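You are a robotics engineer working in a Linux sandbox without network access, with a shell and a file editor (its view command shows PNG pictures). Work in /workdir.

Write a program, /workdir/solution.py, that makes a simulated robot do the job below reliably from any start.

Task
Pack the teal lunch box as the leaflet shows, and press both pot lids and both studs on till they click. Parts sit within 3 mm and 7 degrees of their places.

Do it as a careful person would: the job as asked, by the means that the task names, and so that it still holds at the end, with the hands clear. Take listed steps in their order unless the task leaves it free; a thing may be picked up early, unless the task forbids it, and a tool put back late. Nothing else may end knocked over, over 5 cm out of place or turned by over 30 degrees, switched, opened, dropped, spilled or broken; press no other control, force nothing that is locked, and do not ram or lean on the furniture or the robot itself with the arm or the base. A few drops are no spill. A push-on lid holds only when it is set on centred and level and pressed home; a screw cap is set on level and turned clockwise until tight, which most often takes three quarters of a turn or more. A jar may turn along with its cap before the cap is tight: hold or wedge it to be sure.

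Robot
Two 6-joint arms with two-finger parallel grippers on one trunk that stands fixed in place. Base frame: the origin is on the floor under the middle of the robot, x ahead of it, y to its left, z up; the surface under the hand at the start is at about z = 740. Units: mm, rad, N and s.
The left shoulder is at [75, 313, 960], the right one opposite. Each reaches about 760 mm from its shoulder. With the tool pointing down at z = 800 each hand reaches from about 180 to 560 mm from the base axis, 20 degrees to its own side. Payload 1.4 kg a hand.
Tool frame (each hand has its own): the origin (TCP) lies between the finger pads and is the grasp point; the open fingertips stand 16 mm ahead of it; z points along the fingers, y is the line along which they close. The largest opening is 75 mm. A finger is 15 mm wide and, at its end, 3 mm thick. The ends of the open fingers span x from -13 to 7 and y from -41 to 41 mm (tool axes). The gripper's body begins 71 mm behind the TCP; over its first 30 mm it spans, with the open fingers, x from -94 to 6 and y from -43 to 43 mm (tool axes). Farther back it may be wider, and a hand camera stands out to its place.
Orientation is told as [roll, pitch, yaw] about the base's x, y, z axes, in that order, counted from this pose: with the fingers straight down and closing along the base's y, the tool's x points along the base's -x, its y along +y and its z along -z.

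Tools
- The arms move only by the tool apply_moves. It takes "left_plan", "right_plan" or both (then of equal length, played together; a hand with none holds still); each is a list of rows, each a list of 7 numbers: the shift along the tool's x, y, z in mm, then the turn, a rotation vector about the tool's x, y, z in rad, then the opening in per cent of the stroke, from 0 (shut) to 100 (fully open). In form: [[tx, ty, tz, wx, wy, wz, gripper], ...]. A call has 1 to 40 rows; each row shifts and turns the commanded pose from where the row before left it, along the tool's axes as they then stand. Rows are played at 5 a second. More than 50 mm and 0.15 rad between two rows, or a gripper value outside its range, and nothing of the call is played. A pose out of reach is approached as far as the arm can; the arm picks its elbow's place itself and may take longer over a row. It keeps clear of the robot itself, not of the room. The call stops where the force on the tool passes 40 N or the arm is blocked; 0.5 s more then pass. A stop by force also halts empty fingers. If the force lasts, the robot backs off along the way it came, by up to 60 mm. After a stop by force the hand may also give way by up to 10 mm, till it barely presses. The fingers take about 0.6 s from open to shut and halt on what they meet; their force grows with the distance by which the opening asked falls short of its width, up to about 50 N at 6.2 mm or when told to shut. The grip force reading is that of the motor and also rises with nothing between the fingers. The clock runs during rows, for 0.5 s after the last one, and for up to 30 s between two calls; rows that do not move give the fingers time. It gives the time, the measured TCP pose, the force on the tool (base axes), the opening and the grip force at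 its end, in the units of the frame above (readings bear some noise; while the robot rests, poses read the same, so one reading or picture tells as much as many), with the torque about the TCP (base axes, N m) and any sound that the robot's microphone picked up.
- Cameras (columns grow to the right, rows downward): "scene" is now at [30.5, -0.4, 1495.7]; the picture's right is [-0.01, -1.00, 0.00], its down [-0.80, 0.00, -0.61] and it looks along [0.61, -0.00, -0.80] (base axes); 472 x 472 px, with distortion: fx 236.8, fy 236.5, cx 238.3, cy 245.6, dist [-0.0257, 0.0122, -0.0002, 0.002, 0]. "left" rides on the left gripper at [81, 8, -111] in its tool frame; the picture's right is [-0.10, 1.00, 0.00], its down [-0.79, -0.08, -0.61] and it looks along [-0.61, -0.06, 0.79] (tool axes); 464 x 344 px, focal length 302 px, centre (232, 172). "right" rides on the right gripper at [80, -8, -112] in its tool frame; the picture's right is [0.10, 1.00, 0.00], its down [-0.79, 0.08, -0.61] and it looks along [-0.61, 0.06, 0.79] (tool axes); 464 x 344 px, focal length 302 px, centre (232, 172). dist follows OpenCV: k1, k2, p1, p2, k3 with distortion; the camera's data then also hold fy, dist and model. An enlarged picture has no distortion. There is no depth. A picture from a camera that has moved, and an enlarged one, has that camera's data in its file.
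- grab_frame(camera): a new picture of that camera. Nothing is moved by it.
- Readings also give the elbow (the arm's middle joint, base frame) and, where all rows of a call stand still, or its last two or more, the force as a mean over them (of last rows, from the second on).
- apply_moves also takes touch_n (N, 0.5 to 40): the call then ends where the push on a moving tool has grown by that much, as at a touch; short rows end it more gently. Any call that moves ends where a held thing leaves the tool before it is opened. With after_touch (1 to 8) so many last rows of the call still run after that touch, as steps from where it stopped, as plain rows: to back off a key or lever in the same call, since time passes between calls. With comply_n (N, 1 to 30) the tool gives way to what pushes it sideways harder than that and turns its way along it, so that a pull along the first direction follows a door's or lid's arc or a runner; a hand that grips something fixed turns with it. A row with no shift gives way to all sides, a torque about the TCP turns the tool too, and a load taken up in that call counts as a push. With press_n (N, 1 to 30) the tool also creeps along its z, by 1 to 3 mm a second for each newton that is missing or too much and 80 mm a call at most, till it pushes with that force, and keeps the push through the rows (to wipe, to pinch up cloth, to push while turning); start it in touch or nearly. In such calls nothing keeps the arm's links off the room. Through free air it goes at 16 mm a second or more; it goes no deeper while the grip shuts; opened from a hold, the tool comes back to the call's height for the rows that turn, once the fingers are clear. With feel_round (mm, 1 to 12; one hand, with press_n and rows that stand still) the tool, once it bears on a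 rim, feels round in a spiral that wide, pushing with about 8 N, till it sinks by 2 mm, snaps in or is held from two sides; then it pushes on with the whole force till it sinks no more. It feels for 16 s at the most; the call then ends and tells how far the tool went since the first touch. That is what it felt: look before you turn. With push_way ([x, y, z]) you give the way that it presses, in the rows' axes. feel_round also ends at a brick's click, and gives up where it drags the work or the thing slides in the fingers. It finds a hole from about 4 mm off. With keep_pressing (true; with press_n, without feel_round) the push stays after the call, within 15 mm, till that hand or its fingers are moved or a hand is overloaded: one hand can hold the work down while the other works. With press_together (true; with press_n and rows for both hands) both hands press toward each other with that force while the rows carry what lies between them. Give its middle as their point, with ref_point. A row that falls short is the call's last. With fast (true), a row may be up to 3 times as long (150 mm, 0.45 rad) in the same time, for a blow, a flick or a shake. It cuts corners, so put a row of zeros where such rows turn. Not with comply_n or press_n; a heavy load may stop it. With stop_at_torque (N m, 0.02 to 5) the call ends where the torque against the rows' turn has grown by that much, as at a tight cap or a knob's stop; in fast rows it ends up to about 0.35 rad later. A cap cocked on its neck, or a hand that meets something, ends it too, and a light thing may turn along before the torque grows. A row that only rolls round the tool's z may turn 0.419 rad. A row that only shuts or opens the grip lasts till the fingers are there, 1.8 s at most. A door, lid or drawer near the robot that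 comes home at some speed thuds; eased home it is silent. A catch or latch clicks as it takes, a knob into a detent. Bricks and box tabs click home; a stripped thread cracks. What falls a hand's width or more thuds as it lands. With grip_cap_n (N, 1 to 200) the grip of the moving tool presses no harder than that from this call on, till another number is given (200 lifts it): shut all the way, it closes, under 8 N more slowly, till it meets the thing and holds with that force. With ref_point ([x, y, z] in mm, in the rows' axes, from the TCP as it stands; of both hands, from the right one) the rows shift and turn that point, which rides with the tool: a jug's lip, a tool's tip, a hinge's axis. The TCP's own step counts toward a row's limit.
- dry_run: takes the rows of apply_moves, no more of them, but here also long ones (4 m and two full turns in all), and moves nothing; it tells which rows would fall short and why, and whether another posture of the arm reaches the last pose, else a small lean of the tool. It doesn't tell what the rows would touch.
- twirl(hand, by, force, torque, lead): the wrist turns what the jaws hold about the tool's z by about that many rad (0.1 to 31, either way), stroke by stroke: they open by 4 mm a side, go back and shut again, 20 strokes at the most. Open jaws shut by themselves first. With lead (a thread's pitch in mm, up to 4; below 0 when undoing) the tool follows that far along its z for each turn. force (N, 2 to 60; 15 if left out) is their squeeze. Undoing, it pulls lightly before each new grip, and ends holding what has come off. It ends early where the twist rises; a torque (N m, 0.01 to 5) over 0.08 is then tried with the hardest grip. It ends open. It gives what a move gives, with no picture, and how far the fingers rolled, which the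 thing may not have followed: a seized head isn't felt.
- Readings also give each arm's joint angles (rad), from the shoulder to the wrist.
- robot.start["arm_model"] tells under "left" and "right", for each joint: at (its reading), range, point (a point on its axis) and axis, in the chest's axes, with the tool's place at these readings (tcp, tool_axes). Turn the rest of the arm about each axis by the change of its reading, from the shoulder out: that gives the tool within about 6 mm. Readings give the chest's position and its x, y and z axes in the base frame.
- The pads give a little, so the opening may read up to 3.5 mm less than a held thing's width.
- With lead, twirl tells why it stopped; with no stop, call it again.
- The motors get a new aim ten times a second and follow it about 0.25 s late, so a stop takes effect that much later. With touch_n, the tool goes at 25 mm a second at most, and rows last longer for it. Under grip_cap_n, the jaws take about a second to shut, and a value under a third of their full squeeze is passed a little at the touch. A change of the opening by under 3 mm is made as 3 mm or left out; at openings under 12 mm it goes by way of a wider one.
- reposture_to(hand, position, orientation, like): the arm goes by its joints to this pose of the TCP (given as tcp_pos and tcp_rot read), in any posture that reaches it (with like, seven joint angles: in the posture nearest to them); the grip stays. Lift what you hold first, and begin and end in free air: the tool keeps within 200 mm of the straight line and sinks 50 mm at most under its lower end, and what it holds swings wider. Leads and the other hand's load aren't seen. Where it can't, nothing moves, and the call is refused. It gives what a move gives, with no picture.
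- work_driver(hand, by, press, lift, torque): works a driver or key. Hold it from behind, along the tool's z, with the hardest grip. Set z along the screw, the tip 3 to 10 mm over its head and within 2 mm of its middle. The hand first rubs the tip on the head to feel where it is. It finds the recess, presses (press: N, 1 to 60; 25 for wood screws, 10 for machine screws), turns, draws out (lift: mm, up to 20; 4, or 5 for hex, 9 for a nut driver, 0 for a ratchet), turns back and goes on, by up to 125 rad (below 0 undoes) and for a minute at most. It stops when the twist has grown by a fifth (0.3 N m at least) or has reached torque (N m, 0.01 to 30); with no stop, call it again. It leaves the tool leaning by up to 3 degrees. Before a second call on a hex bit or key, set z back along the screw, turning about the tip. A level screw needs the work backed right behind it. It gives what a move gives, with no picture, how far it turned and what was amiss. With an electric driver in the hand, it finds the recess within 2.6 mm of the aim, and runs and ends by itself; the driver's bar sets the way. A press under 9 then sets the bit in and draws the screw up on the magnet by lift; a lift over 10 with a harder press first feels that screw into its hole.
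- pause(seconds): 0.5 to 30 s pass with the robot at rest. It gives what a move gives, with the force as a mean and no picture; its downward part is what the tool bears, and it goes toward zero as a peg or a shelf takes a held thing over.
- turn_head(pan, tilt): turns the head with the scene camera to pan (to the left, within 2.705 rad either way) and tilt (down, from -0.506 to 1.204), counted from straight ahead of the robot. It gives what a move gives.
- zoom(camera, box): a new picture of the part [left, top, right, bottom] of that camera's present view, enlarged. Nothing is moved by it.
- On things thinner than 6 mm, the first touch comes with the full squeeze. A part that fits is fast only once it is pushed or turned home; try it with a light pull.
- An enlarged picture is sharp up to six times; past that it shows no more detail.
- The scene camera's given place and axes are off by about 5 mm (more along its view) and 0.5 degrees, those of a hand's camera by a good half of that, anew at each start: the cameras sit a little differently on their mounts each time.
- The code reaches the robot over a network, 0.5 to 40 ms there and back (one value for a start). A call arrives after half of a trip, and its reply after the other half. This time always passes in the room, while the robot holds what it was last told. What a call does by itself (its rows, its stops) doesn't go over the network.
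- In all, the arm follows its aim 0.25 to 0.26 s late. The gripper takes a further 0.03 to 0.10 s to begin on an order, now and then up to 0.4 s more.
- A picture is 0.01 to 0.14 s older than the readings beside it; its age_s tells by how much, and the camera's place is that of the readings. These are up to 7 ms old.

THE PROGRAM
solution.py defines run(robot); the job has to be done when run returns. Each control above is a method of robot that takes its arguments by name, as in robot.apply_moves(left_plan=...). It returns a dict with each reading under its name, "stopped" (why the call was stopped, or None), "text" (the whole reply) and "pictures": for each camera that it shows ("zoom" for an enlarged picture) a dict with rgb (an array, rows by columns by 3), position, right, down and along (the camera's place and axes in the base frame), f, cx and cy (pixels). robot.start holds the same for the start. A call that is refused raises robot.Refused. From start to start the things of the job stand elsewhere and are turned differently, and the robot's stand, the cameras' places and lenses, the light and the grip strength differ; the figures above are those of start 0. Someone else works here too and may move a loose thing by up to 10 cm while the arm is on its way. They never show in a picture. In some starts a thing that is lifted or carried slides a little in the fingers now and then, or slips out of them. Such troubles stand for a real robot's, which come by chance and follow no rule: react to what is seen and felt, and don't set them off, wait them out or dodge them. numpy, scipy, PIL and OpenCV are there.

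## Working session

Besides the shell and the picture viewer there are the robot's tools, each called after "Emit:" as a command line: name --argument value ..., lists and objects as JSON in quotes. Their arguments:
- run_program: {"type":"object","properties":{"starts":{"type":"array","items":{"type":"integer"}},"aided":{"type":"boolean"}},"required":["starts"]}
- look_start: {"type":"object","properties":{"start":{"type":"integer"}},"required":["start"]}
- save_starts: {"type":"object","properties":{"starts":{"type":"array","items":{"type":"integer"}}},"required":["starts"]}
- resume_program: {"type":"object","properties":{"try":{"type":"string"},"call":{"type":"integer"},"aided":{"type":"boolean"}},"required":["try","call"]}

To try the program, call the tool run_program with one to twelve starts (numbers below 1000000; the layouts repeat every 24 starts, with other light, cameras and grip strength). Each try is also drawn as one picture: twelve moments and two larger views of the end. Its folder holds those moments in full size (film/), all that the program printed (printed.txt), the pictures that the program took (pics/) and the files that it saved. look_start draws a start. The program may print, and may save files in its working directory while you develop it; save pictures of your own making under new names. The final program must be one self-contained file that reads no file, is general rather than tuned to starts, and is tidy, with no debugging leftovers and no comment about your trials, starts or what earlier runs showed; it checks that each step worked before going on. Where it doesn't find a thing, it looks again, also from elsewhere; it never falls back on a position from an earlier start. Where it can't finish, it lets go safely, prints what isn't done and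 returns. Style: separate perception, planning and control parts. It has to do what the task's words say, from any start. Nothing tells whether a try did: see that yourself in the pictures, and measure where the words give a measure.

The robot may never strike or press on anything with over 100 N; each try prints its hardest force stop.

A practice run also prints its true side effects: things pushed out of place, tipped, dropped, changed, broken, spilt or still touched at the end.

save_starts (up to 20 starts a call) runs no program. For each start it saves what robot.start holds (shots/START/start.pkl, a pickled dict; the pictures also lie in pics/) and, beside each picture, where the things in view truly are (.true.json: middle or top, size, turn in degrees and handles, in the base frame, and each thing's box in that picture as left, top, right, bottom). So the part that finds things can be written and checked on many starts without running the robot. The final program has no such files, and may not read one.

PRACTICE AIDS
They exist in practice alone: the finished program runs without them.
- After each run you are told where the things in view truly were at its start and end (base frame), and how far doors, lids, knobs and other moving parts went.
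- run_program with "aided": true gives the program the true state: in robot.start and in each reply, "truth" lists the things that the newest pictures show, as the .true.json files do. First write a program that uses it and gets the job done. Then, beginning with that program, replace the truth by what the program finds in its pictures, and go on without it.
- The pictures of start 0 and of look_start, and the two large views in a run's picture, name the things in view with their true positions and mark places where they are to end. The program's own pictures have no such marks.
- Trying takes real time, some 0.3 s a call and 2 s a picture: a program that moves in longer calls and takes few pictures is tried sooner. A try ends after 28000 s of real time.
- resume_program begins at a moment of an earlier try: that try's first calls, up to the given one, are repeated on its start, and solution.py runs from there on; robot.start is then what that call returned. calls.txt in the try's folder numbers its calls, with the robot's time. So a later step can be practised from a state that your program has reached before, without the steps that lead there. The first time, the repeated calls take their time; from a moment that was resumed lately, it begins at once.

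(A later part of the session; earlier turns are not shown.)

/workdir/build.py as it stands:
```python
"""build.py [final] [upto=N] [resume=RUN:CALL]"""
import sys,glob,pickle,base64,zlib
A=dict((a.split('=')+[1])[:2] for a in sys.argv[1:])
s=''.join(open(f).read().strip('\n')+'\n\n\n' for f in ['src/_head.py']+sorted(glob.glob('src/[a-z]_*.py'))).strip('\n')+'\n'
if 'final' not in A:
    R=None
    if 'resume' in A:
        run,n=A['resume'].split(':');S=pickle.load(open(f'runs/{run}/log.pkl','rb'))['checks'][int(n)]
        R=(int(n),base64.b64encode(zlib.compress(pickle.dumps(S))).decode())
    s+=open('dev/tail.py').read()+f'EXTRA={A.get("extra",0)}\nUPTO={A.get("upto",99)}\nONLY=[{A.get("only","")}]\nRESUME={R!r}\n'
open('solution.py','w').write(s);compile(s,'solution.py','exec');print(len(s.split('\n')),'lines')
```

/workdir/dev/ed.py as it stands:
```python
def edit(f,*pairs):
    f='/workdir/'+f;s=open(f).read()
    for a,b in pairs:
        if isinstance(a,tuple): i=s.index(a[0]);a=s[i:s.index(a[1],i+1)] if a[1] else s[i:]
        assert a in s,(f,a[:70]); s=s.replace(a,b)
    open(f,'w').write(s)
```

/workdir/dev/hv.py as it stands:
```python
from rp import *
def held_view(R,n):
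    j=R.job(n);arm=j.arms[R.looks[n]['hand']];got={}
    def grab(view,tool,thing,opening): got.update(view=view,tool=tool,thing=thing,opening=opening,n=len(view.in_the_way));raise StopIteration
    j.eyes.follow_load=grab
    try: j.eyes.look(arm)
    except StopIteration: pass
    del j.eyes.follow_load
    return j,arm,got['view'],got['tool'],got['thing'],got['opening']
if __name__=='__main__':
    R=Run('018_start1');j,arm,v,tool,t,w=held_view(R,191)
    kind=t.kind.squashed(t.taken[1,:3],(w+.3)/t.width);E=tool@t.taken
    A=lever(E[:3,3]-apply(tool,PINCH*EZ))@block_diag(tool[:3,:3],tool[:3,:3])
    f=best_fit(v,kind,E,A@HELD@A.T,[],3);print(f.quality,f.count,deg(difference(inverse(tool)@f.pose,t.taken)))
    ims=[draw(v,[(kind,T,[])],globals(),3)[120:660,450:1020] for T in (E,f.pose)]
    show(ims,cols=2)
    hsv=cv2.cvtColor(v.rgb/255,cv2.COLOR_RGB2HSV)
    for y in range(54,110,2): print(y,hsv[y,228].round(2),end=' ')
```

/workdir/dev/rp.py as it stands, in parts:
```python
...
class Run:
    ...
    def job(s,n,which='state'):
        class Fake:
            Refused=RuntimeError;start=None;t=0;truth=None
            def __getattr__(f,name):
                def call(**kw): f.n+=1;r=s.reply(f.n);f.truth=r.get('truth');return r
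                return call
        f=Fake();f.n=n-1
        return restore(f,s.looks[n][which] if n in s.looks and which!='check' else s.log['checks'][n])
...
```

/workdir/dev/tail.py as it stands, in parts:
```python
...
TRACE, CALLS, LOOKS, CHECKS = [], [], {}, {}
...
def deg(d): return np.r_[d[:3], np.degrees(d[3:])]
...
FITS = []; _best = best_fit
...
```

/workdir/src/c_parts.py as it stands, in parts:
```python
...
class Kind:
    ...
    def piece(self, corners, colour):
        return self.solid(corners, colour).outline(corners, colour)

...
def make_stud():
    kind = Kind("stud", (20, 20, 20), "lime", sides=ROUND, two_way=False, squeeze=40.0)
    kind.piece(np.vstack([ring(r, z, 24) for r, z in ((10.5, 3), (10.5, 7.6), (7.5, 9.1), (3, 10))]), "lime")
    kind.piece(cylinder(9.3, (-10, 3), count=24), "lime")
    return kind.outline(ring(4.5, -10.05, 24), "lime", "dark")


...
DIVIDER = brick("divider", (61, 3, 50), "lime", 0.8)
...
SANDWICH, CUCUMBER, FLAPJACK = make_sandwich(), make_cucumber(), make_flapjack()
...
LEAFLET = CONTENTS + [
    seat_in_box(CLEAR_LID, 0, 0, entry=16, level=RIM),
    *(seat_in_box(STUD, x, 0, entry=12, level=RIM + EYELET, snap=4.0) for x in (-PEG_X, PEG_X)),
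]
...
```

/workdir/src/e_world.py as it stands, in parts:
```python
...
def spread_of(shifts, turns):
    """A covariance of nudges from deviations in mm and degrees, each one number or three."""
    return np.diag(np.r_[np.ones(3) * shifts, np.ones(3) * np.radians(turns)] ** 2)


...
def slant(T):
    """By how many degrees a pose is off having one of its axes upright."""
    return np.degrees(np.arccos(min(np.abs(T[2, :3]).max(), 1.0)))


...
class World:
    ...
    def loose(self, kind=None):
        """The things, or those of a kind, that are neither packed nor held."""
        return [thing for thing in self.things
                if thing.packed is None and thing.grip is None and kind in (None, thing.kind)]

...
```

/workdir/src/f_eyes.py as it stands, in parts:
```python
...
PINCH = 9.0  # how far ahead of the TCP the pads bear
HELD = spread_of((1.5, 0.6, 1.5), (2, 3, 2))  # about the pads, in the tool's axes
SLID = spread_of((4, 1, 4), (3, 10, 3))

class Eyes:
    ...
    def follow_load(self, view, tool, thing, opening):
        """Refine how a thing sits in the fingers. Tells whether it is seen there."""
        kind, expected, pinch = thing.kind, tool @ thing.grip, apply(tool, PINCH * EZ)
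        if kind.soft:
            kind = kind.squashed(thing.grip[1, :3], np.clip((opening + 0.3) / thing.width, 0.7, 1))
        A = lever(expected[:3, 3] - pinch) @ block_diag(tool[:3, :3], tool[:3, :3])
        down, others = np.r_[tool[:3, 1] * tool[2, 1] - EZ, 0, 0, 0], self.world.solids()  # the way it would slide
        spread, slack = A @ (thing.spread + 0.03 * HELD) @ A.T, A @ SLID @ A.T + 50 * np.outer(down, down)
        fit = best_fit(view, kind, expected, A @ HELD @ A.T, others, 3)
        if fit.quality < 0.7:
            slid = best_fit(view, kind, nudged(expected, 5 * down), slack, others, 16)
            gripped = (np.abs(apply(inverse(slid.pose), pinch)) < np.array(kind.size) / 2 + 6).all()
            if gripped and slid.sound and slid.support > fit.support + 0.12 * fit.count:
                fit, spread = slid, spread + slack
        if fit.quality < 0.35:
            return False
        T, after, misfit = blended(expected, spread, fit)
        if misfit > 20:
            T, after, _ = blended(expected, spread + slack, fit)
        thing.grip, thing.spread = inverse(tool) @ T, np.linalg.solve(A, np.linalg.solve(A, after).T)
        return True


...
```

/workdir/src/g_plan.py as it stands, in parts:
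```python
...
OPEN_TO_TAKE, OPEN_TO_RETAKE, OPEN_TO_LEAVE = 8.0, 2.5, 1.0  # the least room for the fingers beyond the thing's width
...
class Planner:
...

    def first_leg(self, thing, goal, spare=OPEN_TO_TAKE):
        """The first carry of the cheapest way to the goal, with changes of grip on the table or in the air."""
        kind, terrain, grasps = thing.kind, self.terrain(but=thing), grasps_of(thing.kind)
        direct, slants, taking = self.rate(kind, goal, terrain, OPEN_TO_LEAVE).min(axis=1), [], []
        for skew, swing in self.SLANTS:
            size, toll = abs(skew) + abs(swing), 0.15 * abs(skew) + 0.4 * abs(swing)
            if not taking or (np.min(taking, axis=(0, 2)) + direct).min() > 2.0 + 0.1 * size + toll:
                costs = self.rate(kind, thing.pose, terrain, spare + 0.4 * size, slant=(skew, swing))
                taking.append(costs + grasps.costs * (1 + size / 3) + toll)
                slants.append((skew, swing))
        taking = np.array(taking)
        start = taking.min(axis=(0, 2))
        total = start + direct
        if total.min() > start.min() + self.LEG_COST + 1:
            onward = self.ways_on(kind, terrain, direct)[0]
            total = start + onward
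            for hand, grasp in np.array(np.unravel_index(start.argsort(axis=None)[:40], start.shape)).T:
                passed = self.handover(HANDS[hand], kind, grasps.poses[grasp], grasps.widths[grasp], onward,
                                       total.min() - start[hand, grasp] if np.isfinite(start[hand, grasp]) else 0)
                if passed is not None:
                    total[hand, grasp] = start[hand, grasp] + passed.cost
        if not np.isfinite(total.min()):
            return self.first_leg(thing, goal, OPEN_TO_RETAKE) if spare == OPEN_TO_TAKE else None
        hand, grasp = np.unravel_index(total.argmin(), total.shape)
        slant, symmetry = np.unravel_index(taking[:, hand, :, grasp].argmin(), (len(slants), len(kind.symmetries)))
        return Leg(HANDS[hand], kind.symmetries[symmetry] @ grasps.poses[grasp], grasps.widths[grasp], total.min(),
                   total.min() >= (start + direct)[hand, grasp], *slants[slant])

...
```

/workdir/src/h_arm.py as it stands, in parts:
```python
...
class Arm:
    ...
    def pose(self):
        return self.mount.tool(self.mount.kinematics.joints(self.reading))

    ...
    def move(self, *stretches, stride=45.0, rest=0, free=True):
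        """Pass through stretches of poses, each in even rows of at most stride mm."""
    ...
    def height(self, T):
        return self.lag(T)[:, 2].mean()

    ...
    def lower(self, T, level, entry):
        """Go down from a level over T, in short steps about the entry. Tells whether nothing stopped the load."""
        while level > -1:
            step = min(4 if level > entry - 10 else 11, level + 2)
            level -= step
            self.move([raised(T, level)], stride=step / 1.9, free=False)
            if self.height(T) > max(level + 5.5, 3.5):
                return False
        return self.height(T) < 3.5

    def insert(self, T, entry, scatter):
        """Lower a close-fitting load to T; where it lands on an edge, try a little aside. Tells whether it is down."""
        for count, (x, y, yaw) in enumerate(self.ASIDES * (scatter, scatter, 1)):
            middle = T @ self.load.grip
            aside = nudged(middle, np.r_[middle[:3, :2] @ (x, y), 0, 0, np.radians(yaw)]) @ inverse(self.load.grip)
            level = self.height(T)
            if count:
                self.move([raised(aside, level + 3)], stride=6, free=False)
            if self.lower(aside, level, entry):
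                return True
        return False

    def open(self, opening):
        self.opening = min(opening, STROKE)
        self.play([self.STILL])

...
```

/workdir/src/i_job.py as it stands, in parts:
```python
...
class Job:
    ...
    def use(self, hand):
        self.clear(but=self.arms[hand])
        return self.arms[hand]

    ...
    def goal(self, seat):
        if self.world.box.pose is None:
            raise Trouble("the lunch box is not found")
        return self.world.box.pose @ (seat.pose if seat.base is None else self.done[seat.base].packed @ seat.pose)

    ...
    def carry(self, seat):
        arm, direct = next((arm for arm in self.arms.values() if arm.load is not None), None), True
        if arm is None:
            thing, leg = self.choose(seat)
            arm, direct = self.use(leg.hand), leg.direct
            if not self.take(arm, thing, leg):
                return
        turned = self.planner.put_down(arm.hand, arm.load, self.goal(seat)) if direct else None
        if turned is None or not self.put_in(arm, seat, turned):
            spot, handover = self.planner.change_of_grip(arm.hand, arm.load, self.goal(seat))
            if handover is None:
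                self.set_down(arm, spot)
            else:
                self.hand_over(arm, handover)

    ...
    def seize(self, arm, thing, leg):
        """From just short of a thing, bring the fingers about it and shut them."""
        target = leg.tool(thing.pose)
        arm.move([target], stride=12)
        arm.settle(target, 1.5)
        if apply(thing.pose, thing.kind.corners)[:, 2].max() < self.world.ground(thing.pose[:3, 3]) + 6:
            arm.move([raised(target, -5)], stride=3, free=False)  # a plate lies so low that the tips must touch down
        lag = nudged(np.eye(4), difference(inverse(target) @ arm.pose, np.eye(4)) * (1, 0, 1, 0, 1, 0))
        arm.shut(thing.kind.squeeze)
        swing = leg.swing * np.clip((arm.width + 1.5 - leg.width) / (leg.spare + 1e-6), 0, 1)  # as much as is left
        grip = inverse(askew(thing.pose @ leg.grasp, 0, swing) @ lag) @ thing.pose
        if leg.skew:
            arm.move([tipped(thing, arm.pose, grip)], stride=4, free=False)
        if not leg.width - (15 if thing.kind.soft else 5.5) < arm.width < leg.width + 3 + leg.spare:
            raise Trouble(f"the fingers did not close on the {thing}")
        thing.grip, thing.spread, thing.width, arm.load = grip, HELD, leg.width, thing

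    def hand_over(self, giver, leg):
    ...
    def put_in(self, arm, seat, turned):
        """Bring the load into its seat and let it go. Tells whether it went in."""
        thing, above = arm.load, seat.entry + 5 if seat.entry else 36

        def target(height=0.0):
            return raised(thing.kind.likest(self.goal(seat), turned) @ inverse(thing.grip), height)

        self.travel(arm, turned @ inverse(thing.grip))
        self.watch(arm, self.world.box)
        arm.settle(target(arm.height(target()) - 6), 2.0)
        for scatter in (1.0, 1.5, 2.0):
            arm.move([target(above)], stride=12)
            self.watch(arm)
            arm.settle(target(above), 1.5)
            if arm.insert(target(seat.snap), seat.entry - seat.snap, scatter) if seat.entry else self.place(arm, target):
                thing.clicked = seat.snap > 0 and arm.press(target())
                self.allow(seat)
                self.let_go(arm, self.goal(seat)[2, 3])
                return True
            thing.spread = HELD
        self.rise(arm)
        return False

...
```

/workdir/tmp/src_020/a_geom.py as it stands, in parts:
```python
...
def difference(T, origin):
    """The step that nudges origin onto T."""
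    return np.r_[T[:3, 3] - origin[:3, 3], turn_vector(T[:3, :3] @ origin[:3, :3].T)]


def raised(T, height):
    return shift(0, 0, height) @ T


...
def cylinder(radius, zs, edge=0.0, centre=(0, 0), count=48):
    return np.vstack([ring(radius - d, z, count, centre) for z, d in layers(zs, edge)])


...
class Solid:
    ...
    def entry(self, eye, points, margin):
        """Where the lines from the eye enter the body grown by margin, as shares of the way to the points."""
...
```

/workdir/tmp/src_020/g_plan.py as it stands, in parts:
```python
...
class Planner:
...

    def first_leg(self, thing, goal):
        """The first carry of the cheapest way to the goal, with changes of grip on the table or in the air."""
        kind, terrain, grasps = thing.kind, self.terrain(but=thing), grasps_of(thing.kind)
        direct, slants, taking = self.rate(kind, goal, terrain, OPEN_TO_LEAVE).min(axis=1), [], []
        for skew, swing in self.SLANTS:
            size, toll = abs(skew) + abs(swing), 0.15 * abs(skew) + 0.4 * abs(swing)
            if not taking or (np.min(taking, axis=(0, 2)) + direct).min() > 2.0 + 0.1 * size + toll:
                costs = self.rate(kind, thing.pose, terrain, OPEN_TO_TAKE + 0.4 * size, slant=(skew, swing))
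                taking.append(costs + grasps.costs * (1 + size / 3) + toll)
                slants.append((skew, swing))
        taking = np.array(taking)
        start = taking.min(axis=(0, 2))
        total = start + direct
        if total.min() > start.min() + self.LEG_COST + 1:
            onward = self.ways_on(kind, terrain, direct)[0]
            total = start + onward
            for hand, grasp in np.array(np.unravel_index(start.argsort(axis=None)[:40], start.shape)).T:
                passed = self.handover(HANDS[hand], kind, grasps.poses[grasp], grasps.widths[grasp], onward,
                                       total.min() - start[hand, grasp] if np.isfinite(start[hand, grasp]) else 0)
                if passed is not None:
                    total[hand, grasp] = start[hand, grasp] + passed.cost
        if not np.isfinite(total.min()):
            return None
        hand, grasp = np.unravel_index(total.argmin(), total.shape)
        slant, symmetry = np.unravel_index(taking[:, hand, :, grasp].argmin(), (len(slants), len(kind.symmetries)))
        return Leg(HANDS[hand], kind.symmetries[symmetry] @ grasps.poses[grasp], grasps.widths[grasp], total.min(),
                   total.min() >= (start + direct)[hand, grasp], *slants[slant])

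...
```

View /workdir/tmp/a.png

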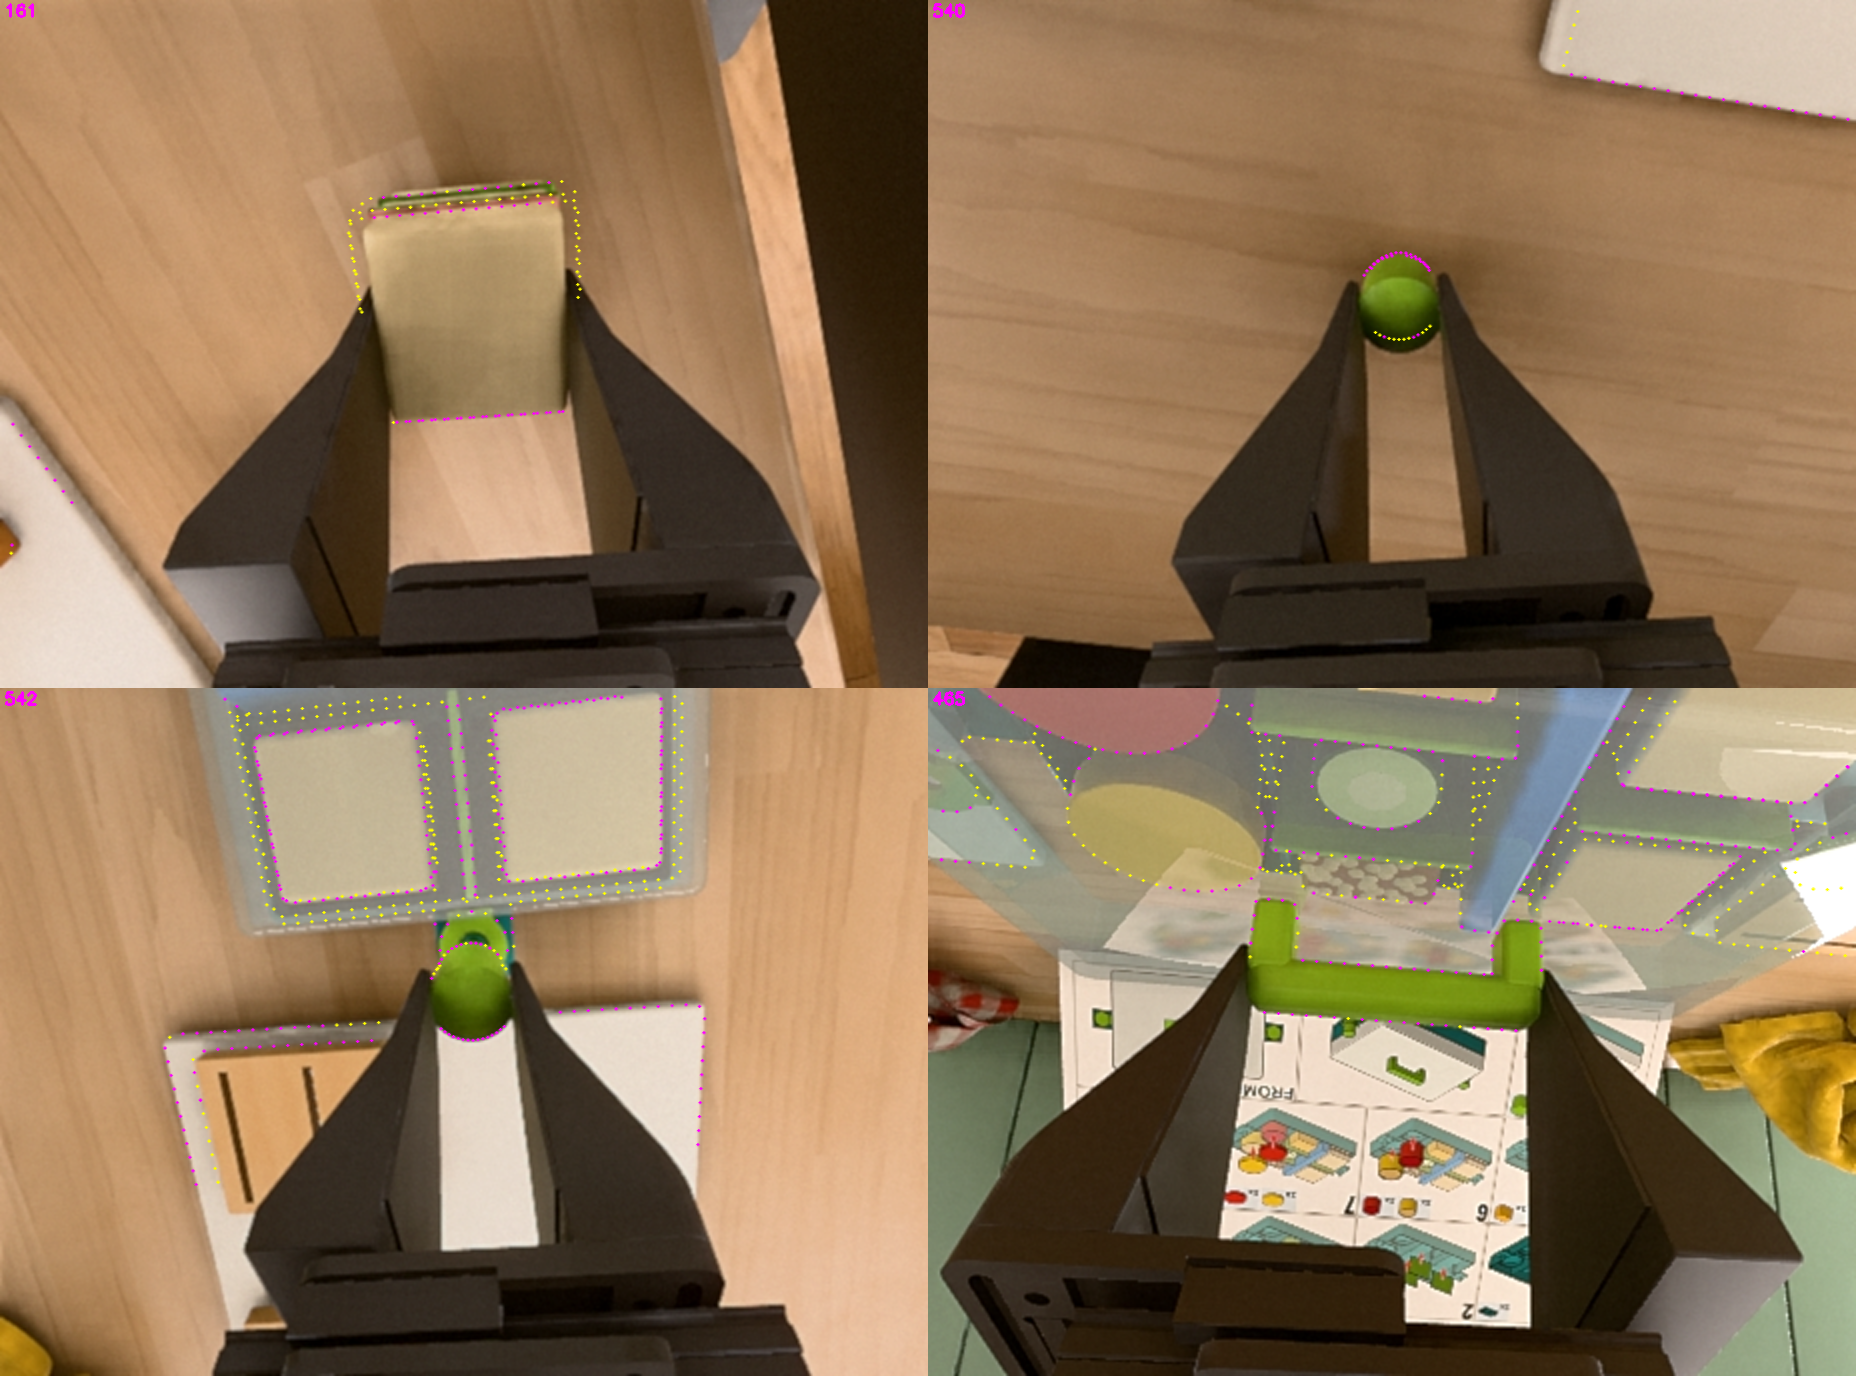

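```bash
cd /workdir; cat src/d_vision.py
```

```text
# ----------------------------------------------------------------------------------------------
# Perception: fitting a thing's outline to a picture
# ----------------------------------------------------------------------------------------------

TABLE_TINT = np.array([180.0, 140.0, 100.0])  # pictures are balanced so that the table has this colour
COLOURS = {  # hue (degrees), saturation and value, each as lowest, highest and the width of the fade beyond
    "teal": ((162, 197, 12), (0.25, 1, 0.12), (0.06, 9, 0.04)),
    "blue": ((201, 224, 6), (0.3, 1, 0.12), (0.25, 9, 0.1)),
    "lime": ((61, 105, 7), (0.45, 1, 0.2), (0.25, 9, 0.1)),
    "green": ((58, 125, 8), (0.42, 1, 0.2), (0.05, 0.75, 0.15)),
    "pale": ((52, 100, 6), (0.13, 0.42, 0.06), (0.35, 9, 0.1)),
    "red": ((-16, 16, 6), (0.4, 1, 0.2), (0.22, 9, 0.1)),
    "jam": ((-22, 8, 6), (0.4, 1, 0.2), (0.2, 9, 0.1)),
    "yellow": ((37, 54, 3), (0.52, 1, 0.16), (0.4, 9, 0.12)),
    "brown": ((22, 34, 3), (0.72, 1, 0.14), (0.25, 0.9, 0.1)),
    "bread": ((34, 52, 3.5), (0.22, 0.68, 0.08), (0.4, 9, 0.1)),
    "crumb": ((34, 48, 2.5), (0.2, 0.42, 0.06), (0.7, 9, 0.1)),
    "glare": ((24, 50, 3), (0.17, 0.3, 0.04), (0.72, 9, 0.08)),
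    "ham": ((-15, 20, 4), (0.3, 0.8, 0.1), (0.3, 1.1, 0.1)),
    "wood": ((26, 42, 4), (0.45, 0.9, 0.1), (0.35, 1.1, 0.1)),
    "white": ((-30, 330, 1), (0, 0.22, 0.07), (0.62, 9, 0.15)),
}


def window(x, low, high, fade):
    return np.clip((x - low) / fade + 1, 0, 1) * np.clip((high - x) / fade + 1, 0, 1)


def likeness(rgb, colours):
    """How well (0 to 1) balanced colours fit any of the named ones."""
    hue, saturation, value = cv2.split(cv2.cvtColor(np.float32(rgb) / 255, cv2.COLOR_RGB2HSV))
    channels = (hue + 30) % 360 - 30, saturation, value
    return np.max([np.prod([window(x, *limits) for x, limits in zip(channels, COLOURS[colour])], axis=0)
                   for colour in colours.split()], axis=0)


@cache
def akin(colours, others):
    """Whether two sets of named colours can look the same."""
    return any(all(a[0] < b[1] and b[0] < a[1] for a, b in zip(COLOURS[one], COLOURS[other]))
               for one in colours.split() for other in others.split() if one in COLOURS and other in COLOURS)


def unveiled(profiles):
    """Rows of colours that are seen through the clear lid, as they would be without it."""
    return (profiles - 0.92 * profiles.min(axis=(1, 2), keepdims=True)) * 2.2


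@dataclass(eq=False)
class View:
    """A picture without distortion, and where its camera is believed to be."""
    rgb: np.ndarray
    focal: float
    centre: np.ndarray
    pose: np.ndarray
    in_the_way: list = field(default_factory=list)  # the solids of the robot and its load, placed from the camera

    @property
    def screens(self):
        return [(self.pose @ T, solid, colour) for T, solid, colour in self.in_the_way]

    def screen(self, solids):
        self.in_the_way += [(inverse(self.pose) @ T, solid, colour) for T, solid, colour in solids]

    @property
    def eye(self):
        return self.pose[:3, 3]

    def project(self, points):
        local = (points - self.eye) @ self.pose[:3, :3]
        return local[..., :2] / np.maximum(local[..., 2:], 1.0) * self.focal + self.centre, local[..., 2]

    def in_front(self, corners):
        """Of a convex piece, the part that lies in front of the camera."""
        depth = (corners - self.eye) @ self.pose[:3, 2] - 25.0
        front = depth > 0
        a, b = corners[front, None], corners[None, ~front]
        share = depth[front, None] / (depth[front, None] - depth[None, ~front])
        return np.vstack([corners[front], (a + (b - a) * share[..., None]).reshape(-1, 3)])

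    def rays(self, pixels):
        """The steps along the pixels' lines of sight for one unit of depth."""
        flat = (np.asarray(pixels, float) - self.centre) / self.focal
        return flat @ self.pose[:3, :2].T + self.pose[:3, 2]

    def at_level(self, pixels, level):
        rays = self.rays(pixels)
        return self.eye + rays * (level - self.eye[2]) / np.minimum(rays[..., 2:], -1e-3)

    def covers(self, pixels, border=4):
        return ((pixels > border) & (pixels < np.array(self.rgb.shape[1::-1]) - border)).all(axis=-1)

    def sample(self, pixels):
        return cv2.remap(self.rgb, np.float32(pixels - 0.5), None, cv2.INTER_LINEAR, borderMode=cv2.BORDER_REPLICATE)


def placed_solids(kind, T):
    return [(T, solid, colour) for solid, colour in kind.solids]


def robot_solids(pieces, T=np.eye(4)):
    return [(T, Solid(piece), "robot") for piece in pieces]


def in_line(view, solids, middle, radius):
    """Those of the solids that may overlap a ball in the picture."""
    if not solids:
        return []
    offsets = np.array([T[:3, :3] @ solid.centre + T[:3, 3] for T, solid, _ in solids] + [middle]) - view.eye
    sizes = np.array([solid.radius for _, solid, _ in solids] + [radius]) + 20
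    cones = np.arcsin(np.minimum(sizes / np.linalg.norm(offsets, axis=1), 1))
    apart = np.arccos(np.clip(unit(offsets[:-1]) @ unit(offsets[-1]), -1, 1))
    return list(itertools.compress(solids, apart < cones[:-1] + cones[-1]))


def first_met(view, solids, points, margin=0.0, clear=False):
    """The colour of the first opaque (or clear) solid on each line of sight, and its distance over the point's."""
    colours, shares = np.full(len(points), "", object), np.full(len(points), np.inf)
    rays = unit(points - view.eye)
    for T, solid, colour in (item for item in solids if (item[2] == "clear") == clear):
        offset = apply(T, solid.centre) - view.eye
        near = np.flatnonzero(offset @ offset - (rays @ offset) ** 2 < (solid.radius + margin + 1) ** 2)
        if len(near):
            back = inverse(T)
            share = solid.entry(apply(back, view.eye), apply(back, points[near]), margin)
            first = share < shares[near]
            colours[near[first]], shares[near[first]] = colour, share[first]
    return colours, shares


def contour(view, corners, spacing):
    """Points along the outline of a convex piece as the camera sees it, and their outward normals in the picture."""
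    corners = view.in_front(corners)
    pixels, depth = view.project(corners)
    hull = cv2.convexHull(np.float32(pixels), returnPoints=False).ravel() if len(corners) else []
    if len(hull) < 3:
        return np.zeros((0, 3)), np.zeros((0, 2))
    following = np.roll(hull, -1)
    sides = pixels[following] - pixels[hull]
    lengths = np.linalg.norm(sides, axis=1)
    ends = np.cumsum(lengths)
    run = np.arange(spacing / 2, ends[-1], spacing)
    side = np.searchsorted(ends, run)
    a, b, share = hull[side], following[side], 1 - (ends[side] - run) / lengths[side]
    share = (share * depth[a] / (share * depth[a] + (1 - share) * depth[b]))[:, None]
    return corners[a] * (1 - share) + corners[b] * share, unit(sides[side, ::-1] * (1, -1))


class Edges:
    """The edge points that a thing in a given pose should show, and what the picture has across each of them."""

    def __init__(self, view, kind, T, others, coarse=False):
        self.view = view
        scale = view.focal / max(view.project(T[:3, 3])[1], 50.0)
        spacing = np.clip(kind.radius * scale / 12, 2.5, 7.0)
        outlines = [(*contour(view, apply(T, corners), spacing), colour, style)
                    for corners, colour, style in kind.outlines if style in ("outer", "crease") or not coarse]
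        points, normals = (np.vstack([outline[k] for outline in outlines]) for k in (0, 1))
        colours, styles = (np.repeat([outline[k] for outline in outlines], [len(o[0]) for o in outlines])
                           for k in (2, 3))
        pixels, depth = view.project(points)
        outer = styles == "outer"
        beside = view.eye + view.rays(pixels + 0.8 * normals * outer[:, None]) * (depth[:, None] - 1.5)
        keep, blends = view.covers(pixels), np.zeros(len(points), bool)  # blends: a like colour lies behind
        own, screens = placed_solids(kind, T), view.screens
        for solids, margin in ((screens, 1.5), (own, -0.2), (others, 0.3)):
            met, share = first_met(view, solids, beside[keep], margin)
            blends[keep] |= outer[keep] & np.fromiter(map(akin, met, colours[keep]), bool)
            keep[keep] = (share > 1) & ~((met == colours[keep]) & outer[keep] & (solids is own))
        if len({colour for _, colour in kind.solids}) > 1:  # a piece of which a mere sliver shows has no clear edge
            met, _ = first_met(view, own, view.eye + view.rays(pixels - 3 * normals)[keep])
            keep[keep] = met == colours[keep]
        self.pixels, self.normals, self.colours, self.styles, self.blends = (
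            a[keep] for a in (pixels, normals, colours, styles, blends))
        self.veiled = first_met(view, screens + own + others, beside[keep], clear=True)[1] < 1
        self.scale, self.unlit = scale, None  # unlit: too dark to tell, once it is measured
        across = self.normals @ view.pose[:3, :2].T
        lean = np.sum(self.normals * (self.pixels - view.centre), axis=1, keepdims=True) / view.focal
        gradient = (across - lean * view.pose[:3, 2]) * view.focal / depth[keep, None]
        self.jacobian = np.c_[gradient, np.cross(points[keep] - T[:3, 3], gradient)]  # pixels per nudge of T

    def __len__(self):
        return len(self.pixels)

    def measure(self, reach):
        """Offsets across each edge point (pixels), and how much each of them looks like that edge (0 to 1)."""
        steps = np.arange(-int(2 * reach) - 7, int(2 * reach) + 8) / 2
        lines = self.pixels[:, None] + steps[:, None] * self.normals[:, None]
        along = self.normals[:, None, ::-1] * (1, -1)
        profile = sum(self.view.sample(lines + k * along) for k in (-1.2, 0, 1.2)) / 3
        self.unlit = profile[:, len(steps) // 2 - 6:len(steps) // 2 + 7].max(axis=(1, 2)) < 50
        profile[self.veiled] = unveiled(profile[self.veiled])
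        slope = 2 * gaussian_filter1d(profile, 1.4, axis=1, order=1)
        inner, outer = (sum(np.roll(profile, way * k, axis=1) for k in (3, 4, 5, 6)) / 4 for way in (1, -1))
        strength, match = np.linalg.norm(slope, axis=2), np.zeros(profile.shape[:2])
        for colour, style in set(zip(self.colours, self.styles)):
            rows = (self.colours == colour) & (self.styles == style)
            if colour == "black":
                match[rows] = window(inner[rows].max(2) / (outer[rows].max(2) + 1), 0, 0.62, 0.15) * window(
                    np.ptp(inner[rows], axis=2), 0, 45, 15) * window(outer[rows].max(2), 70, 999, 25)
                continue
            inside = likeness(inner[rows], colour)
            outside = likeness(outer[rows], colour.replace("bread glare", "crumb glare"))  # shaded wood is like bread
            if style == "outer":
                match[rows] = inside * (1 - np.where(self.blends[rows, None], 0.3, 0.8) * outside)
            elif style == "crease":
                match[rows] = inside
            else:
                match[rows] = inside * outside
                strength[rows] = np.maximum(slope[rows].sum(axis=2) * (-0.55 if style == "bright" else 0.55), 0)
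        before, after = np.roll(strength, 1, axis=1), np.roll(strength, -1, axis=1)
        peak = (strength >= before) & (strength > after)
        offsets = steps + 0.25 * (before - after) / np.minimum(before - 2 * strength + after, -1e-6) * peak
        score = peak * match * window(strength, 5, 999, 3.5) * (0.6 + 0.4 * np.minimum(strength / 25, 1))
        return offsets[:, 7:-7], score[:, 7:-7]


@dataclass(eq=False)
class Fit:
    """A pose fitted to a picture. The picture's cost of a nudge x of it is x.information.x - 2 pull.x."""
    pose: np.ndarray
    quality: float = 0.0  # the share of its edge points that the picture bears out
    count: int = 0
    information: np.ndarray = None
    pull: np.ndarray = None
    surprise: float = 0.0  # its squared distance from the expected pose, in deviations

    @property
    def support(self):
        """The edge points that it explains beyond chance, less a toll for being unlikely."""
        return (self.quality - 0.2) * self.count - 4 * np.log1p(self.surprise / 4)

    @property
    def sound(self):
        """Whether it is taken for the thing; the more edge points, the smaller a share of them will do."""
        return self.quality > min(0.5, 0.33 + 17 / (self.count + 1))


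def fit_outline(view, kind, expected, spread, others, start=None):
    """The likeliest pose of a thing, given the picture and a prior of that mean and covariance."""
    T, stiffness = expected if start is None else start, np.linalg.inv(spread)
    others, reach = in_line(view, others, T[:3, 3], kind.radius), None
    for _ in range(6):
        edges = Edges(view, kind, T, others, coarse=reach is None or reach > 6)
        if len(edges) < 10:
            return Fit(T, count=len(edges))
        J, rows = edges.jacobian, np.arange(len(edges))
        finest = max(1.5, 0.7 * edges.scale)
        reach = reach or np.clip(2.5 * np.sqrt(np.sum(J @ spread * J, axis=1).mean()), 2 * finest, 24)
        offsets, score = edges.measure(reach + 1)
        step, drift = np.zeros(6), difference(T, expected)
        for width in np.maximum(reach * np.array([0.7, 0.55, 0.4, 0.3]), 0.6 * finest):
            misses = offsets - (J @ step)[:, None]
            best = (score * np.exp(-0.5 * (misses / width) ** 2)).argmax(axis=1)
            offset, miss, found = offsets[rows, best], misses[rows, best], score[rows, best]
            weight = found / (1 + (2 * miss / width) ** 2) / (0.7 * width) ** 2
            information = J.T @ (J * weight[:, None])
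            step = np.linalg.solve(information + stiffness, J.T @ (weight * offset) - stiffness @ drift)
        T, miss = nudged(T, step), offset - J @ step
        if reach <= finest:
            break
        reach = max(reach / 2, finest)
    borne_out = window(found, 0.35, 1, 0.25) * window(np.abs(miss), 0, 0.45 * finest, 0.45 * finest)
    share = np.where(edges.unlit, 0.15, np.where(edges.blends | (edges.styles != "outer"), 0.4, 1.0))
    drift = difference(T, expected)
    return Fit(T, borne_out @ share / (share.sum() + 3), len(edges), information, J.T @ (weight * miss),
               drift @ stiffness @ drift)


def best_fit(view, kind, expected, spread, others, tries):
    """Fit from the expected pose and, while that leaves doubt, from so many other likely poses."""
    best, chance = fit_outline(view, kind, expected, spread, others), np.random.default_rng(0)
    for k in range(tries if best.count >= 10 else 0):
        if best.quality < 0.8:
            start = nudged(best.pose if k % 2 else expected, chance.multivariate_normal(np.zeros(6), 0.4 * spread))
            best = max(best, fit_outline(view, kind, expected, spread, others, start), key=lambda fit: fit.support)
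    return best


def silhouette(view, kind, T, shape, origin=(0, 0), scale=1.0, own=False):
    """A mask of the thing in a part of the picture; with own, less the wooden pieces."""
    mask = np.zeros(shape, np.uint8)
    for corners, colour, style in kind.outlines:
        pixels, _ = view.project(view.in_front(apply(T, corners)))
        if style == "outer" and len(pixels) and np.ptp(corners, axis=0).all():
            hull = cv2.convexHull(np.int32(((pixels - origin) * scale - 0.5) * 8))
            cv2.fillConvexPoly(mask, hull, int(not own or colour != "wood"), shift=3)
    return mask


def likely_poses(view, kind, evidence, ground):
    """Resting poses whose silhouettes match the blobs of a map of the thing's colours, as (score, pose)."""
    found = []
    blobs = cv2.morphologyEx(np.uint8(evidence > 0.5), cv2.MORPH_OPEN, np.ones((3, 3), np.uint8))
    count, _, stats, middles = cv2.connectedComponentsWithStats(blobs)
    for (left, top, width, height, area), middle in zip(stats[1:], middles[1:]):
        spot = view.at_level(middle, TABLE + 20)
        density = view.focal / view.project(spot)[1]
        if area > 0.25 * np.prod(sorted(kind.size)[:2]) * density ** 2:
            found += match_blob(view, kind, evidence, ground, middle, (left, top, width, height))
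    return sorted(found, key=lambda item: -item[0])


def match_blob(view, kind, evidence, ground, middle, bounds):
    """The best matches of each way of resting with one blob, as (score, pose)."""
    found, density = [], view.focal / view.project(view.at_level(middle, TABLE + 20))[1]
    scale = min(1.0, 22 / (np.sqrt(np.prod(sorted(kind.size)[1:])) * density / 2))
    half = int(1.25 * kind.radius * density * scale) + 4
    slack = np.array(bounds[2:]) * scale / 2 + 0.3 * half
    size = np.int32(2 * (slack + half)) + 1
    origin = np.array(bounds[:2]) + np.array(bounds[2:]) / 2 - size / 2 / scale
    M = np.c_[np.eye(2) * scale, -origin * scale + (scale - 1) / 2]
    patch = cv2.warpAffine(cv2.blur(evidence, (int(1 / scale + 0.5),) * 2), M, tuple(size))
    for rest in kind.rests:
        height = kind.standing(rest, 0)[2, 3]
        spot = view.at_level(middle, ground(view.at_level(middle, TABLE + height)) + height)
        span = 360 / kind.sides if abs(rest[2, 2]) > 0.5 else 180 if kind.two_way else 360
        matches = []
        for yaw in np.arange(0, span, 10 if span > 20 else 20):
            T = pose(p=spot) @ spin(EZ, yaw) @ rest
            inside = silhouette(view, kind, T, (2 * half,) * 2, middle - half / scale, scale, own=True)
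            around = cv2.dilate(inside, np.ones((7, 7), np.uint8)) - inside
            template = np.float32(inside / max(inside.sum(), 1) - 0.8 * around / max(around.sum(), 1))
            _, score, _, corner = cv2.minMaxLoc(cv2.matchTemplate(patch, template, cv2.TM_CCORR))
            pixel = origin + (np.array(corner) + half) / scale
            level = ground(view.at_level(pixel, spot[2])) + height
            matches.append((score, yaw, pose(T[:3, :3], view.at_level(pixel, level))))
        matches.sort(key=lambda match: -match[0])
        apart = [m for m in matches if 25 < abs(m[1] - matches[0][1]) < span - 25]
        found += [(score, T) for score, _, T in matches[:1] + apart[:1] if score > 0.15]
    return found
```

```bash
cd /workdir; cat dev/hs.py
```

```text
"""replay the held looks of a run with the present estimator, carrying the grip along"""
from hv import *
for name in sys.argv[1:]:
    R=Run(name);prev=None
    for n,L in R.looks.items():
        if L['hand']=='scene' or L['state']['arms'][L['hand']]['load'] is None: prev=None;continue
        j,arm,v,tool,t,w=held_view(R,n)
        if prev is not None: t.grip,t.spread=prev
        else: t.spread=HELD;g0=t.grip;print('\n',short(t),end=' ')
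        TRACE.append('');r=j.eyes.follow_load(v,tool,t,w);prev=t.grip,t.spread
        print(n,'/'.join(FITS),deg(difference(t.grip,g0)).round(1),end=' ')
```

```bash
cd /workdir; export OMP_NUM_THREADS=1; cp -r src tmp/src_023; python3 - <<'E'
exec(open('dev/ed.py').read())
edit('src/c_parts.py',
('''(3, 10))]), "lime")
    kind.piece(cylinder(9.3, (-10, 3), count=24), "lime")''','''(3, 10))]), "lime green")
    kind.piece(cylinder(9.3, (-10, 3), count=24), "lime green")'''))
edit('src/f_eyes.py',
('''HELD = spread_of((1.5, 0.6, 1.5), (2, 3, 2))  # about the pads, in the tool's axes
''','''HELD = spread_of((1.5, 0.6, 1.5), (2, 1, 2))  # about the pads, in the tool's axes
TURNED = spread_of(0, (0, 3, 0))  # more, for what lay aslant or has met an edge
'''),
('''A @ HELD @ A.T, others, 3)''','''A @ (HELD + thing.spread) @ A.T / 1.5, others, 3)'''))
edit('src/i_job.py',
('''        thing.grip, thing.spread, thing.width, arm.load = grip, HELD, leg.width, thing
''','''        aslant = thing.kind is DIVIDER or slant(thing.pose) > 2 or leg.spare > 0
        thing.grip, thing.spread, thing.width, arm.load = grip, HELD + TURNED * aslant, leg.width, thing
'''),
('''            thing.spread = HELD
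''','''            thing.spread = HELD + TURNED
'''),
('''grip, HELD
            other.load''','''grip, HELD + TURNED
            other.load'''))
E
cat dev/hv.py; cat > dev/hs.py <<'E'
"""replay the first held look after each take with the present estimator"""
from hv import *
import collections
D=collections.defaultdict(list)
for name in sys.argv[1:]:
    R=Run(name);prev=None
    for n,L in R.looks.items():
        if L['hand']=='scene' or L['state']['arms'][L['hand']]['load'] is None: prev=None;continue
        if L['k'].get('grip') is False: continue
        j,arm,v,tool,t,w=held_view(R,n)
        if prev is not None: t.grip,t.spread=prev
        else: t.spread=HELD+TURNED*(t.kind is DIVIDER or slant(t.pose)>2);g0=t.grip;D[t.kind.name].append(f'{n}')
        TRACE.append('');r=j.eyes.follow_load(v,tool,t,w);prev=t.grip,t.spread
        d=deg(difference(t.grip,g0));D[t.kind.name][-1]+=f' {"/".join(FITS)}:{np.linalg.norm(d[:3]):.0f},{d[4]:+.0f}'
for k,v in D.items(): print(k,' | '.join(v))
E
cd dev; python3 hs.py 023_start10 023_start29 023_start7 021_start9
```

```text
from rp import *
def held_view(R,n):
    j=R.job(n);arm=j.arms[R.looks[n]['hand']];got={}
    def grab(view,tool,thing,opening): got.update(view=view,tool=tool,thing=thing,opening=opening,n=len(view.in_the_way));raise StopIteration
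    j.eyes.follow_load=grab
    try: j.eyes.look(arm)
    except StopIteration: pass
    del j.eyes.follow_load
    return j,arm,got['view'],got['tool'],got['thing'],got['opening']
if __name__=='__main__':
    R=Run('018_start1');j,arm,v,tool,t,w=held_view(R,191)
    kind=t.kind.squashed(t.taken[1,:3],(w+.3)/t.width);E=tool@t.taken
    A=lever(E[:3,3]-apply(tool,PINCH*EZ))@block_diag(tool[:3,:3],tool[:3,:3])
    f=best_fit(v,kind,E,A@HELD@A.T,[],3);print(f.quality,f.count,deg(difference(inverse(tool)@f.pose,t.taken)))
    ims=[draw(v,[(kind,T,[])],globals(),3)[120:660,450:1020] for T in (E,f.pose)]
    show(ims,cols=2)
    hsv=cv2.cvtColor(v.rgb/255,cv2.COLOR_RGB2HSV)
    for y in range(54,110,2): print(y,hsv[y,228].round(2),end=' ')
divider 43 91:1,+1 91:1,+1 94:1,+1 | 72 95:1,+2 91:1,+2 77:1,+2 | 103 92:3,+2 80:4,+2 92:4,+1 | 45 90:1,+2 93:1,+2 91:1,+2 | 70 91:1,+2 94:1,+2 94:1,+2 | 98 93:2,+2 92:2,+2 93:2,+2 | 44 94:1,+1 89:1,+1 90:1,+1 | 70 87:1,+2 93:0,+2 94:0,+1 | 95 92:2,+1 94:2,+1 93:2,+1 94:4,+6 | 44 91:1,+1 91:1,+1 91:1,+1 | 71 92:2,+0 88:2,+1 83:2,+1 | 98 94:2,+2 92:2,+3 95:2,+3
ice pack 128 92:2,-0 94:2,-0 94:2,-0 | 128 56/93:10,+1 63/64:10,+1 | 146 80:1,+0 88:1,-0 89:1,-0 | 145 89:1,+0 88:1,+0 93:1,+0 | 123 92:0,-0 91:0,-1 | 138 86:1,-0 91:1,-0 90:1,-0
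sandwich 161 79:1,-0 76:1,-0 62/74:0,-0 | 198 43/61:4,-21 58/61:4,-21 | 219 75:2,-0 78:2,-1 60/77:2,-1 | 242 72:1,+2 71:1,+2 73:1,+2 | 175 87:1,+0 87:1,+0 80:1,+0 | 205 74:0,+1 80:0,+1 81:0,+1 | 169 83:1,-0 2/6:1,-0 0/0:1,-0 | 199 74:1,-0 82:1,-0 77:1,-0 | 224 85:1,+0 86:1,+0 72:1,+0 | 166 73:1,+0 79:2,+1 82:2,+1 | 197 79:1,+1 83:1,+1 80:1,+1 | 221 75:1,+0 75:1,+0 70:1,+0
cheese 268 95:1,-0 95:1,-0 95:1,+0 | 230 93:1,-0 95:1,-0 94:1,-0 | 255 90:0,+0 94:0,+0 95:0,+0 | 247 85:2,-0 93:2,-0 94:2,-0
cucumber 298 85:2,-0 71:2,-0 60/68:2,-0 | 258 59/60:1,+1 63/63:1,+1 | 275 83:1,+0 74:1,+0 57/49:1,+0 | 283 93:0,-0 62/68:0,-0 53/55:0,-0 | 277 63/59:1,-0 73:1,-0 65/63:1,-0
flapjack 324 65/66:0,-0 76:0,-0 65/73:0,-0 | 299 73:1,+0 77:1,+0 69/66:1,+0 | 304 73:1,-0 82:1,-0 75:1,-0 | 300 62/64:1,-0 74:1,-0 54/64:1,-0
red pot 354 69/63:1,-1 61/67:1,-1 52/60:1,-1 | 328 73:1,-0 69/70:2,-0 73:3,-0 | 336 73:1,+0 81:1,+0 70:1,+0 | 335 65/66:1,+0 70/71:1,-0 78:1,-1
yellow pot 378 70/71:4,-1 79:3,-0 72:3,-0 | 353 83:2,-1 63/78:3,+2 65/67:2,+0 | 360 87:1,-1 67/69:1,-1 54/56:1,-1 | 364 63/65:3,-0 70/66:3,-0 56/54:3,-0
red pot lid 406 89:1,-0 93:1,-0 89:2,-0 | 381 91:1,-0 94:1,-0 93:2,-0 | 385 93:1,-0 89:2,-1 91:2,-1 | 391 90:2,-0 94:2,-1 89:3,-1
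yellow pot lid 431 93:2,-0 87:2,+0 91:2,+0 | 409 94:0,-0 93:0,-0 92:0,-0 | 413 95:1,-0 90:1,-0 93:1,+0 | 417 95:1,+0 93:1,-0 89:1,-0
clear lid 460 85:1,-0 82:1,-1 76:1,-1 75:1,-1 76:1,-0 | 436 84:1,-0 82:1,-0 81:1,-0 | 439 73:1,-0 80:1,-0 83:1,-0 | 445 80:1,+0 80:1,-0 82:1,-0
stud 540 88:1,-0 78:1,-0 85:1,-0 | 573 92:1,-0 83:1,-0 85:1,-0 | 463 88:0,+0 88:0,+0 | 481 89:0,-0 85:1,-0 80:1,-0 | 511 87:1,+0 88:1,+0 83:1,+0 | 468 83:1,-0 86:1,-0 88:1,-0 | 498 80:2,-0 84:2,-0 86:2,-0 73:2,-0 85:2,-0 82:2,-0 | 584 83:0,+0 84:0,+0 75:0,+0 | 469 91:1,-0 76:1,-0 82:1,-0 | 501 92:0,-0 84:1,-0 82:1,-0
```

```bash
cd /workdir; export OMP_NUM_THREADS=1; python3 - <<'E'
exec(open('dev/ed.py').read())
edit('src/h_arm.py',
('''        """Go down from a level over T, in short steps about the entry. Tells whether nothing stopped the load."""
        while level > -1:
            step = min(4 if level > entry - 10 else 11, level + 2)
            level -= step
            self.move([raised(T, level)], stride=step / 1.9, free=False)
            if self.height(T) > max(level + 5.5, 3.5):
                return False
        return self.height(T) < 3.5
''','''        """Go down from a level over T, in short steps about the entry. Tells whether the load got well in."""
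        while level > -1 and self.height(T) < level + 5.5:
            step = min(11 if level < entry - 10 and self.height(T) < level + 3 else 4, level + 2)
            level -= step
            self.move([raised(T, level)], stride=step / 1.9, free=False)
        return self.height(T) < max(3.5, 0.37 * entry)
'''),
('''            level = self.height(T)
            if count:
                self.move([raised(aside, level + 3)], stride=6, free=False)
            if self.lower(aside, level, entry):''','''            level = self.height(T)
            if count:
                self.move([raised(aside, level + 3)], stride=6, free=False)
            if self.lower(aside, max(level, self.height(T) - 4), entry):'''))
edit('src/g_plan.py',
('''    def first_leg(self, thing, goal, spare=OPEN_TO_TAKE):
        """The first carry of the cheapest way to the goal, with changes of grip on the table or in the air."""
''','''    def first_leg(self, thing, goal):
        """The first carry of the cheapest way to the goal, with changes of grip on the table or in the air; or None."""
        roomy = self.first_leg_with(OPEN_TO_TAKE, thing, goal)
        if roomy is not None and roomy.cost < 2 * self.LEG_COST:
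            return roomy
        tight = self.first_leg_with(OPEN_TO_RETAKE, thing, goal)
        return roomy if tight is None or (roomy is not None and roomy.cost < tight.cost + self.LEG_COST) else tight

    def first_leg_with(self, spare, thing, goal):
'''),
('''            return self.first_leg(thing, goal, OPEN_TO_RETAKE) if spare == OPEN_TO_TAKE else None
''','''            return None
'''))
edit('src/i_job.py',
('''            arm, direct = self.use(leg.hand), leg.direct
''','''            arm, direct = self.use(leg.hand), leg.direct and not (seat.snap and abs(leg.skew) > 8)
'''))
E
cd dev; cat > q.py <<'E'
from rp import *
import time
R=Run('023_start10');j=R.job(182,'check');P=j.planner
for t in j.world.loose(SANDWICH):
    t0=time.process_time();leg=P.first_leg(t,j.goal(LEAFLET[4]));print(t.pose[:3,3].round(),leg and (leg.hand,leg.cost,leg.skew,leg.swing,leg.grasp[:3,3].round()),time.process_time()-t0)
E
python3 q.py
```

```text
[402. 374. 769.] None 1.92461238
[556.  91. 767.] ('left', np.float64(4.319720955164371), 0, 0, array([ 0.,  2., 27.])) 0.34027951300000003
```

```bash
cd /workdir; export OMP_NUM_THREADS=1; python3 - <<'E'
exec(open('dev/ed.py').read())
edit('src/h_arm.py',
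('''self.height(T) < level + 5.5:''','''self.height(T) < level + (5.5 if self.force[2] > 3 else 9):'''),
('''max(level, self.height(T) - 4)''','''level'''))
E
python3 build.py
```

```text
2380 lines
```

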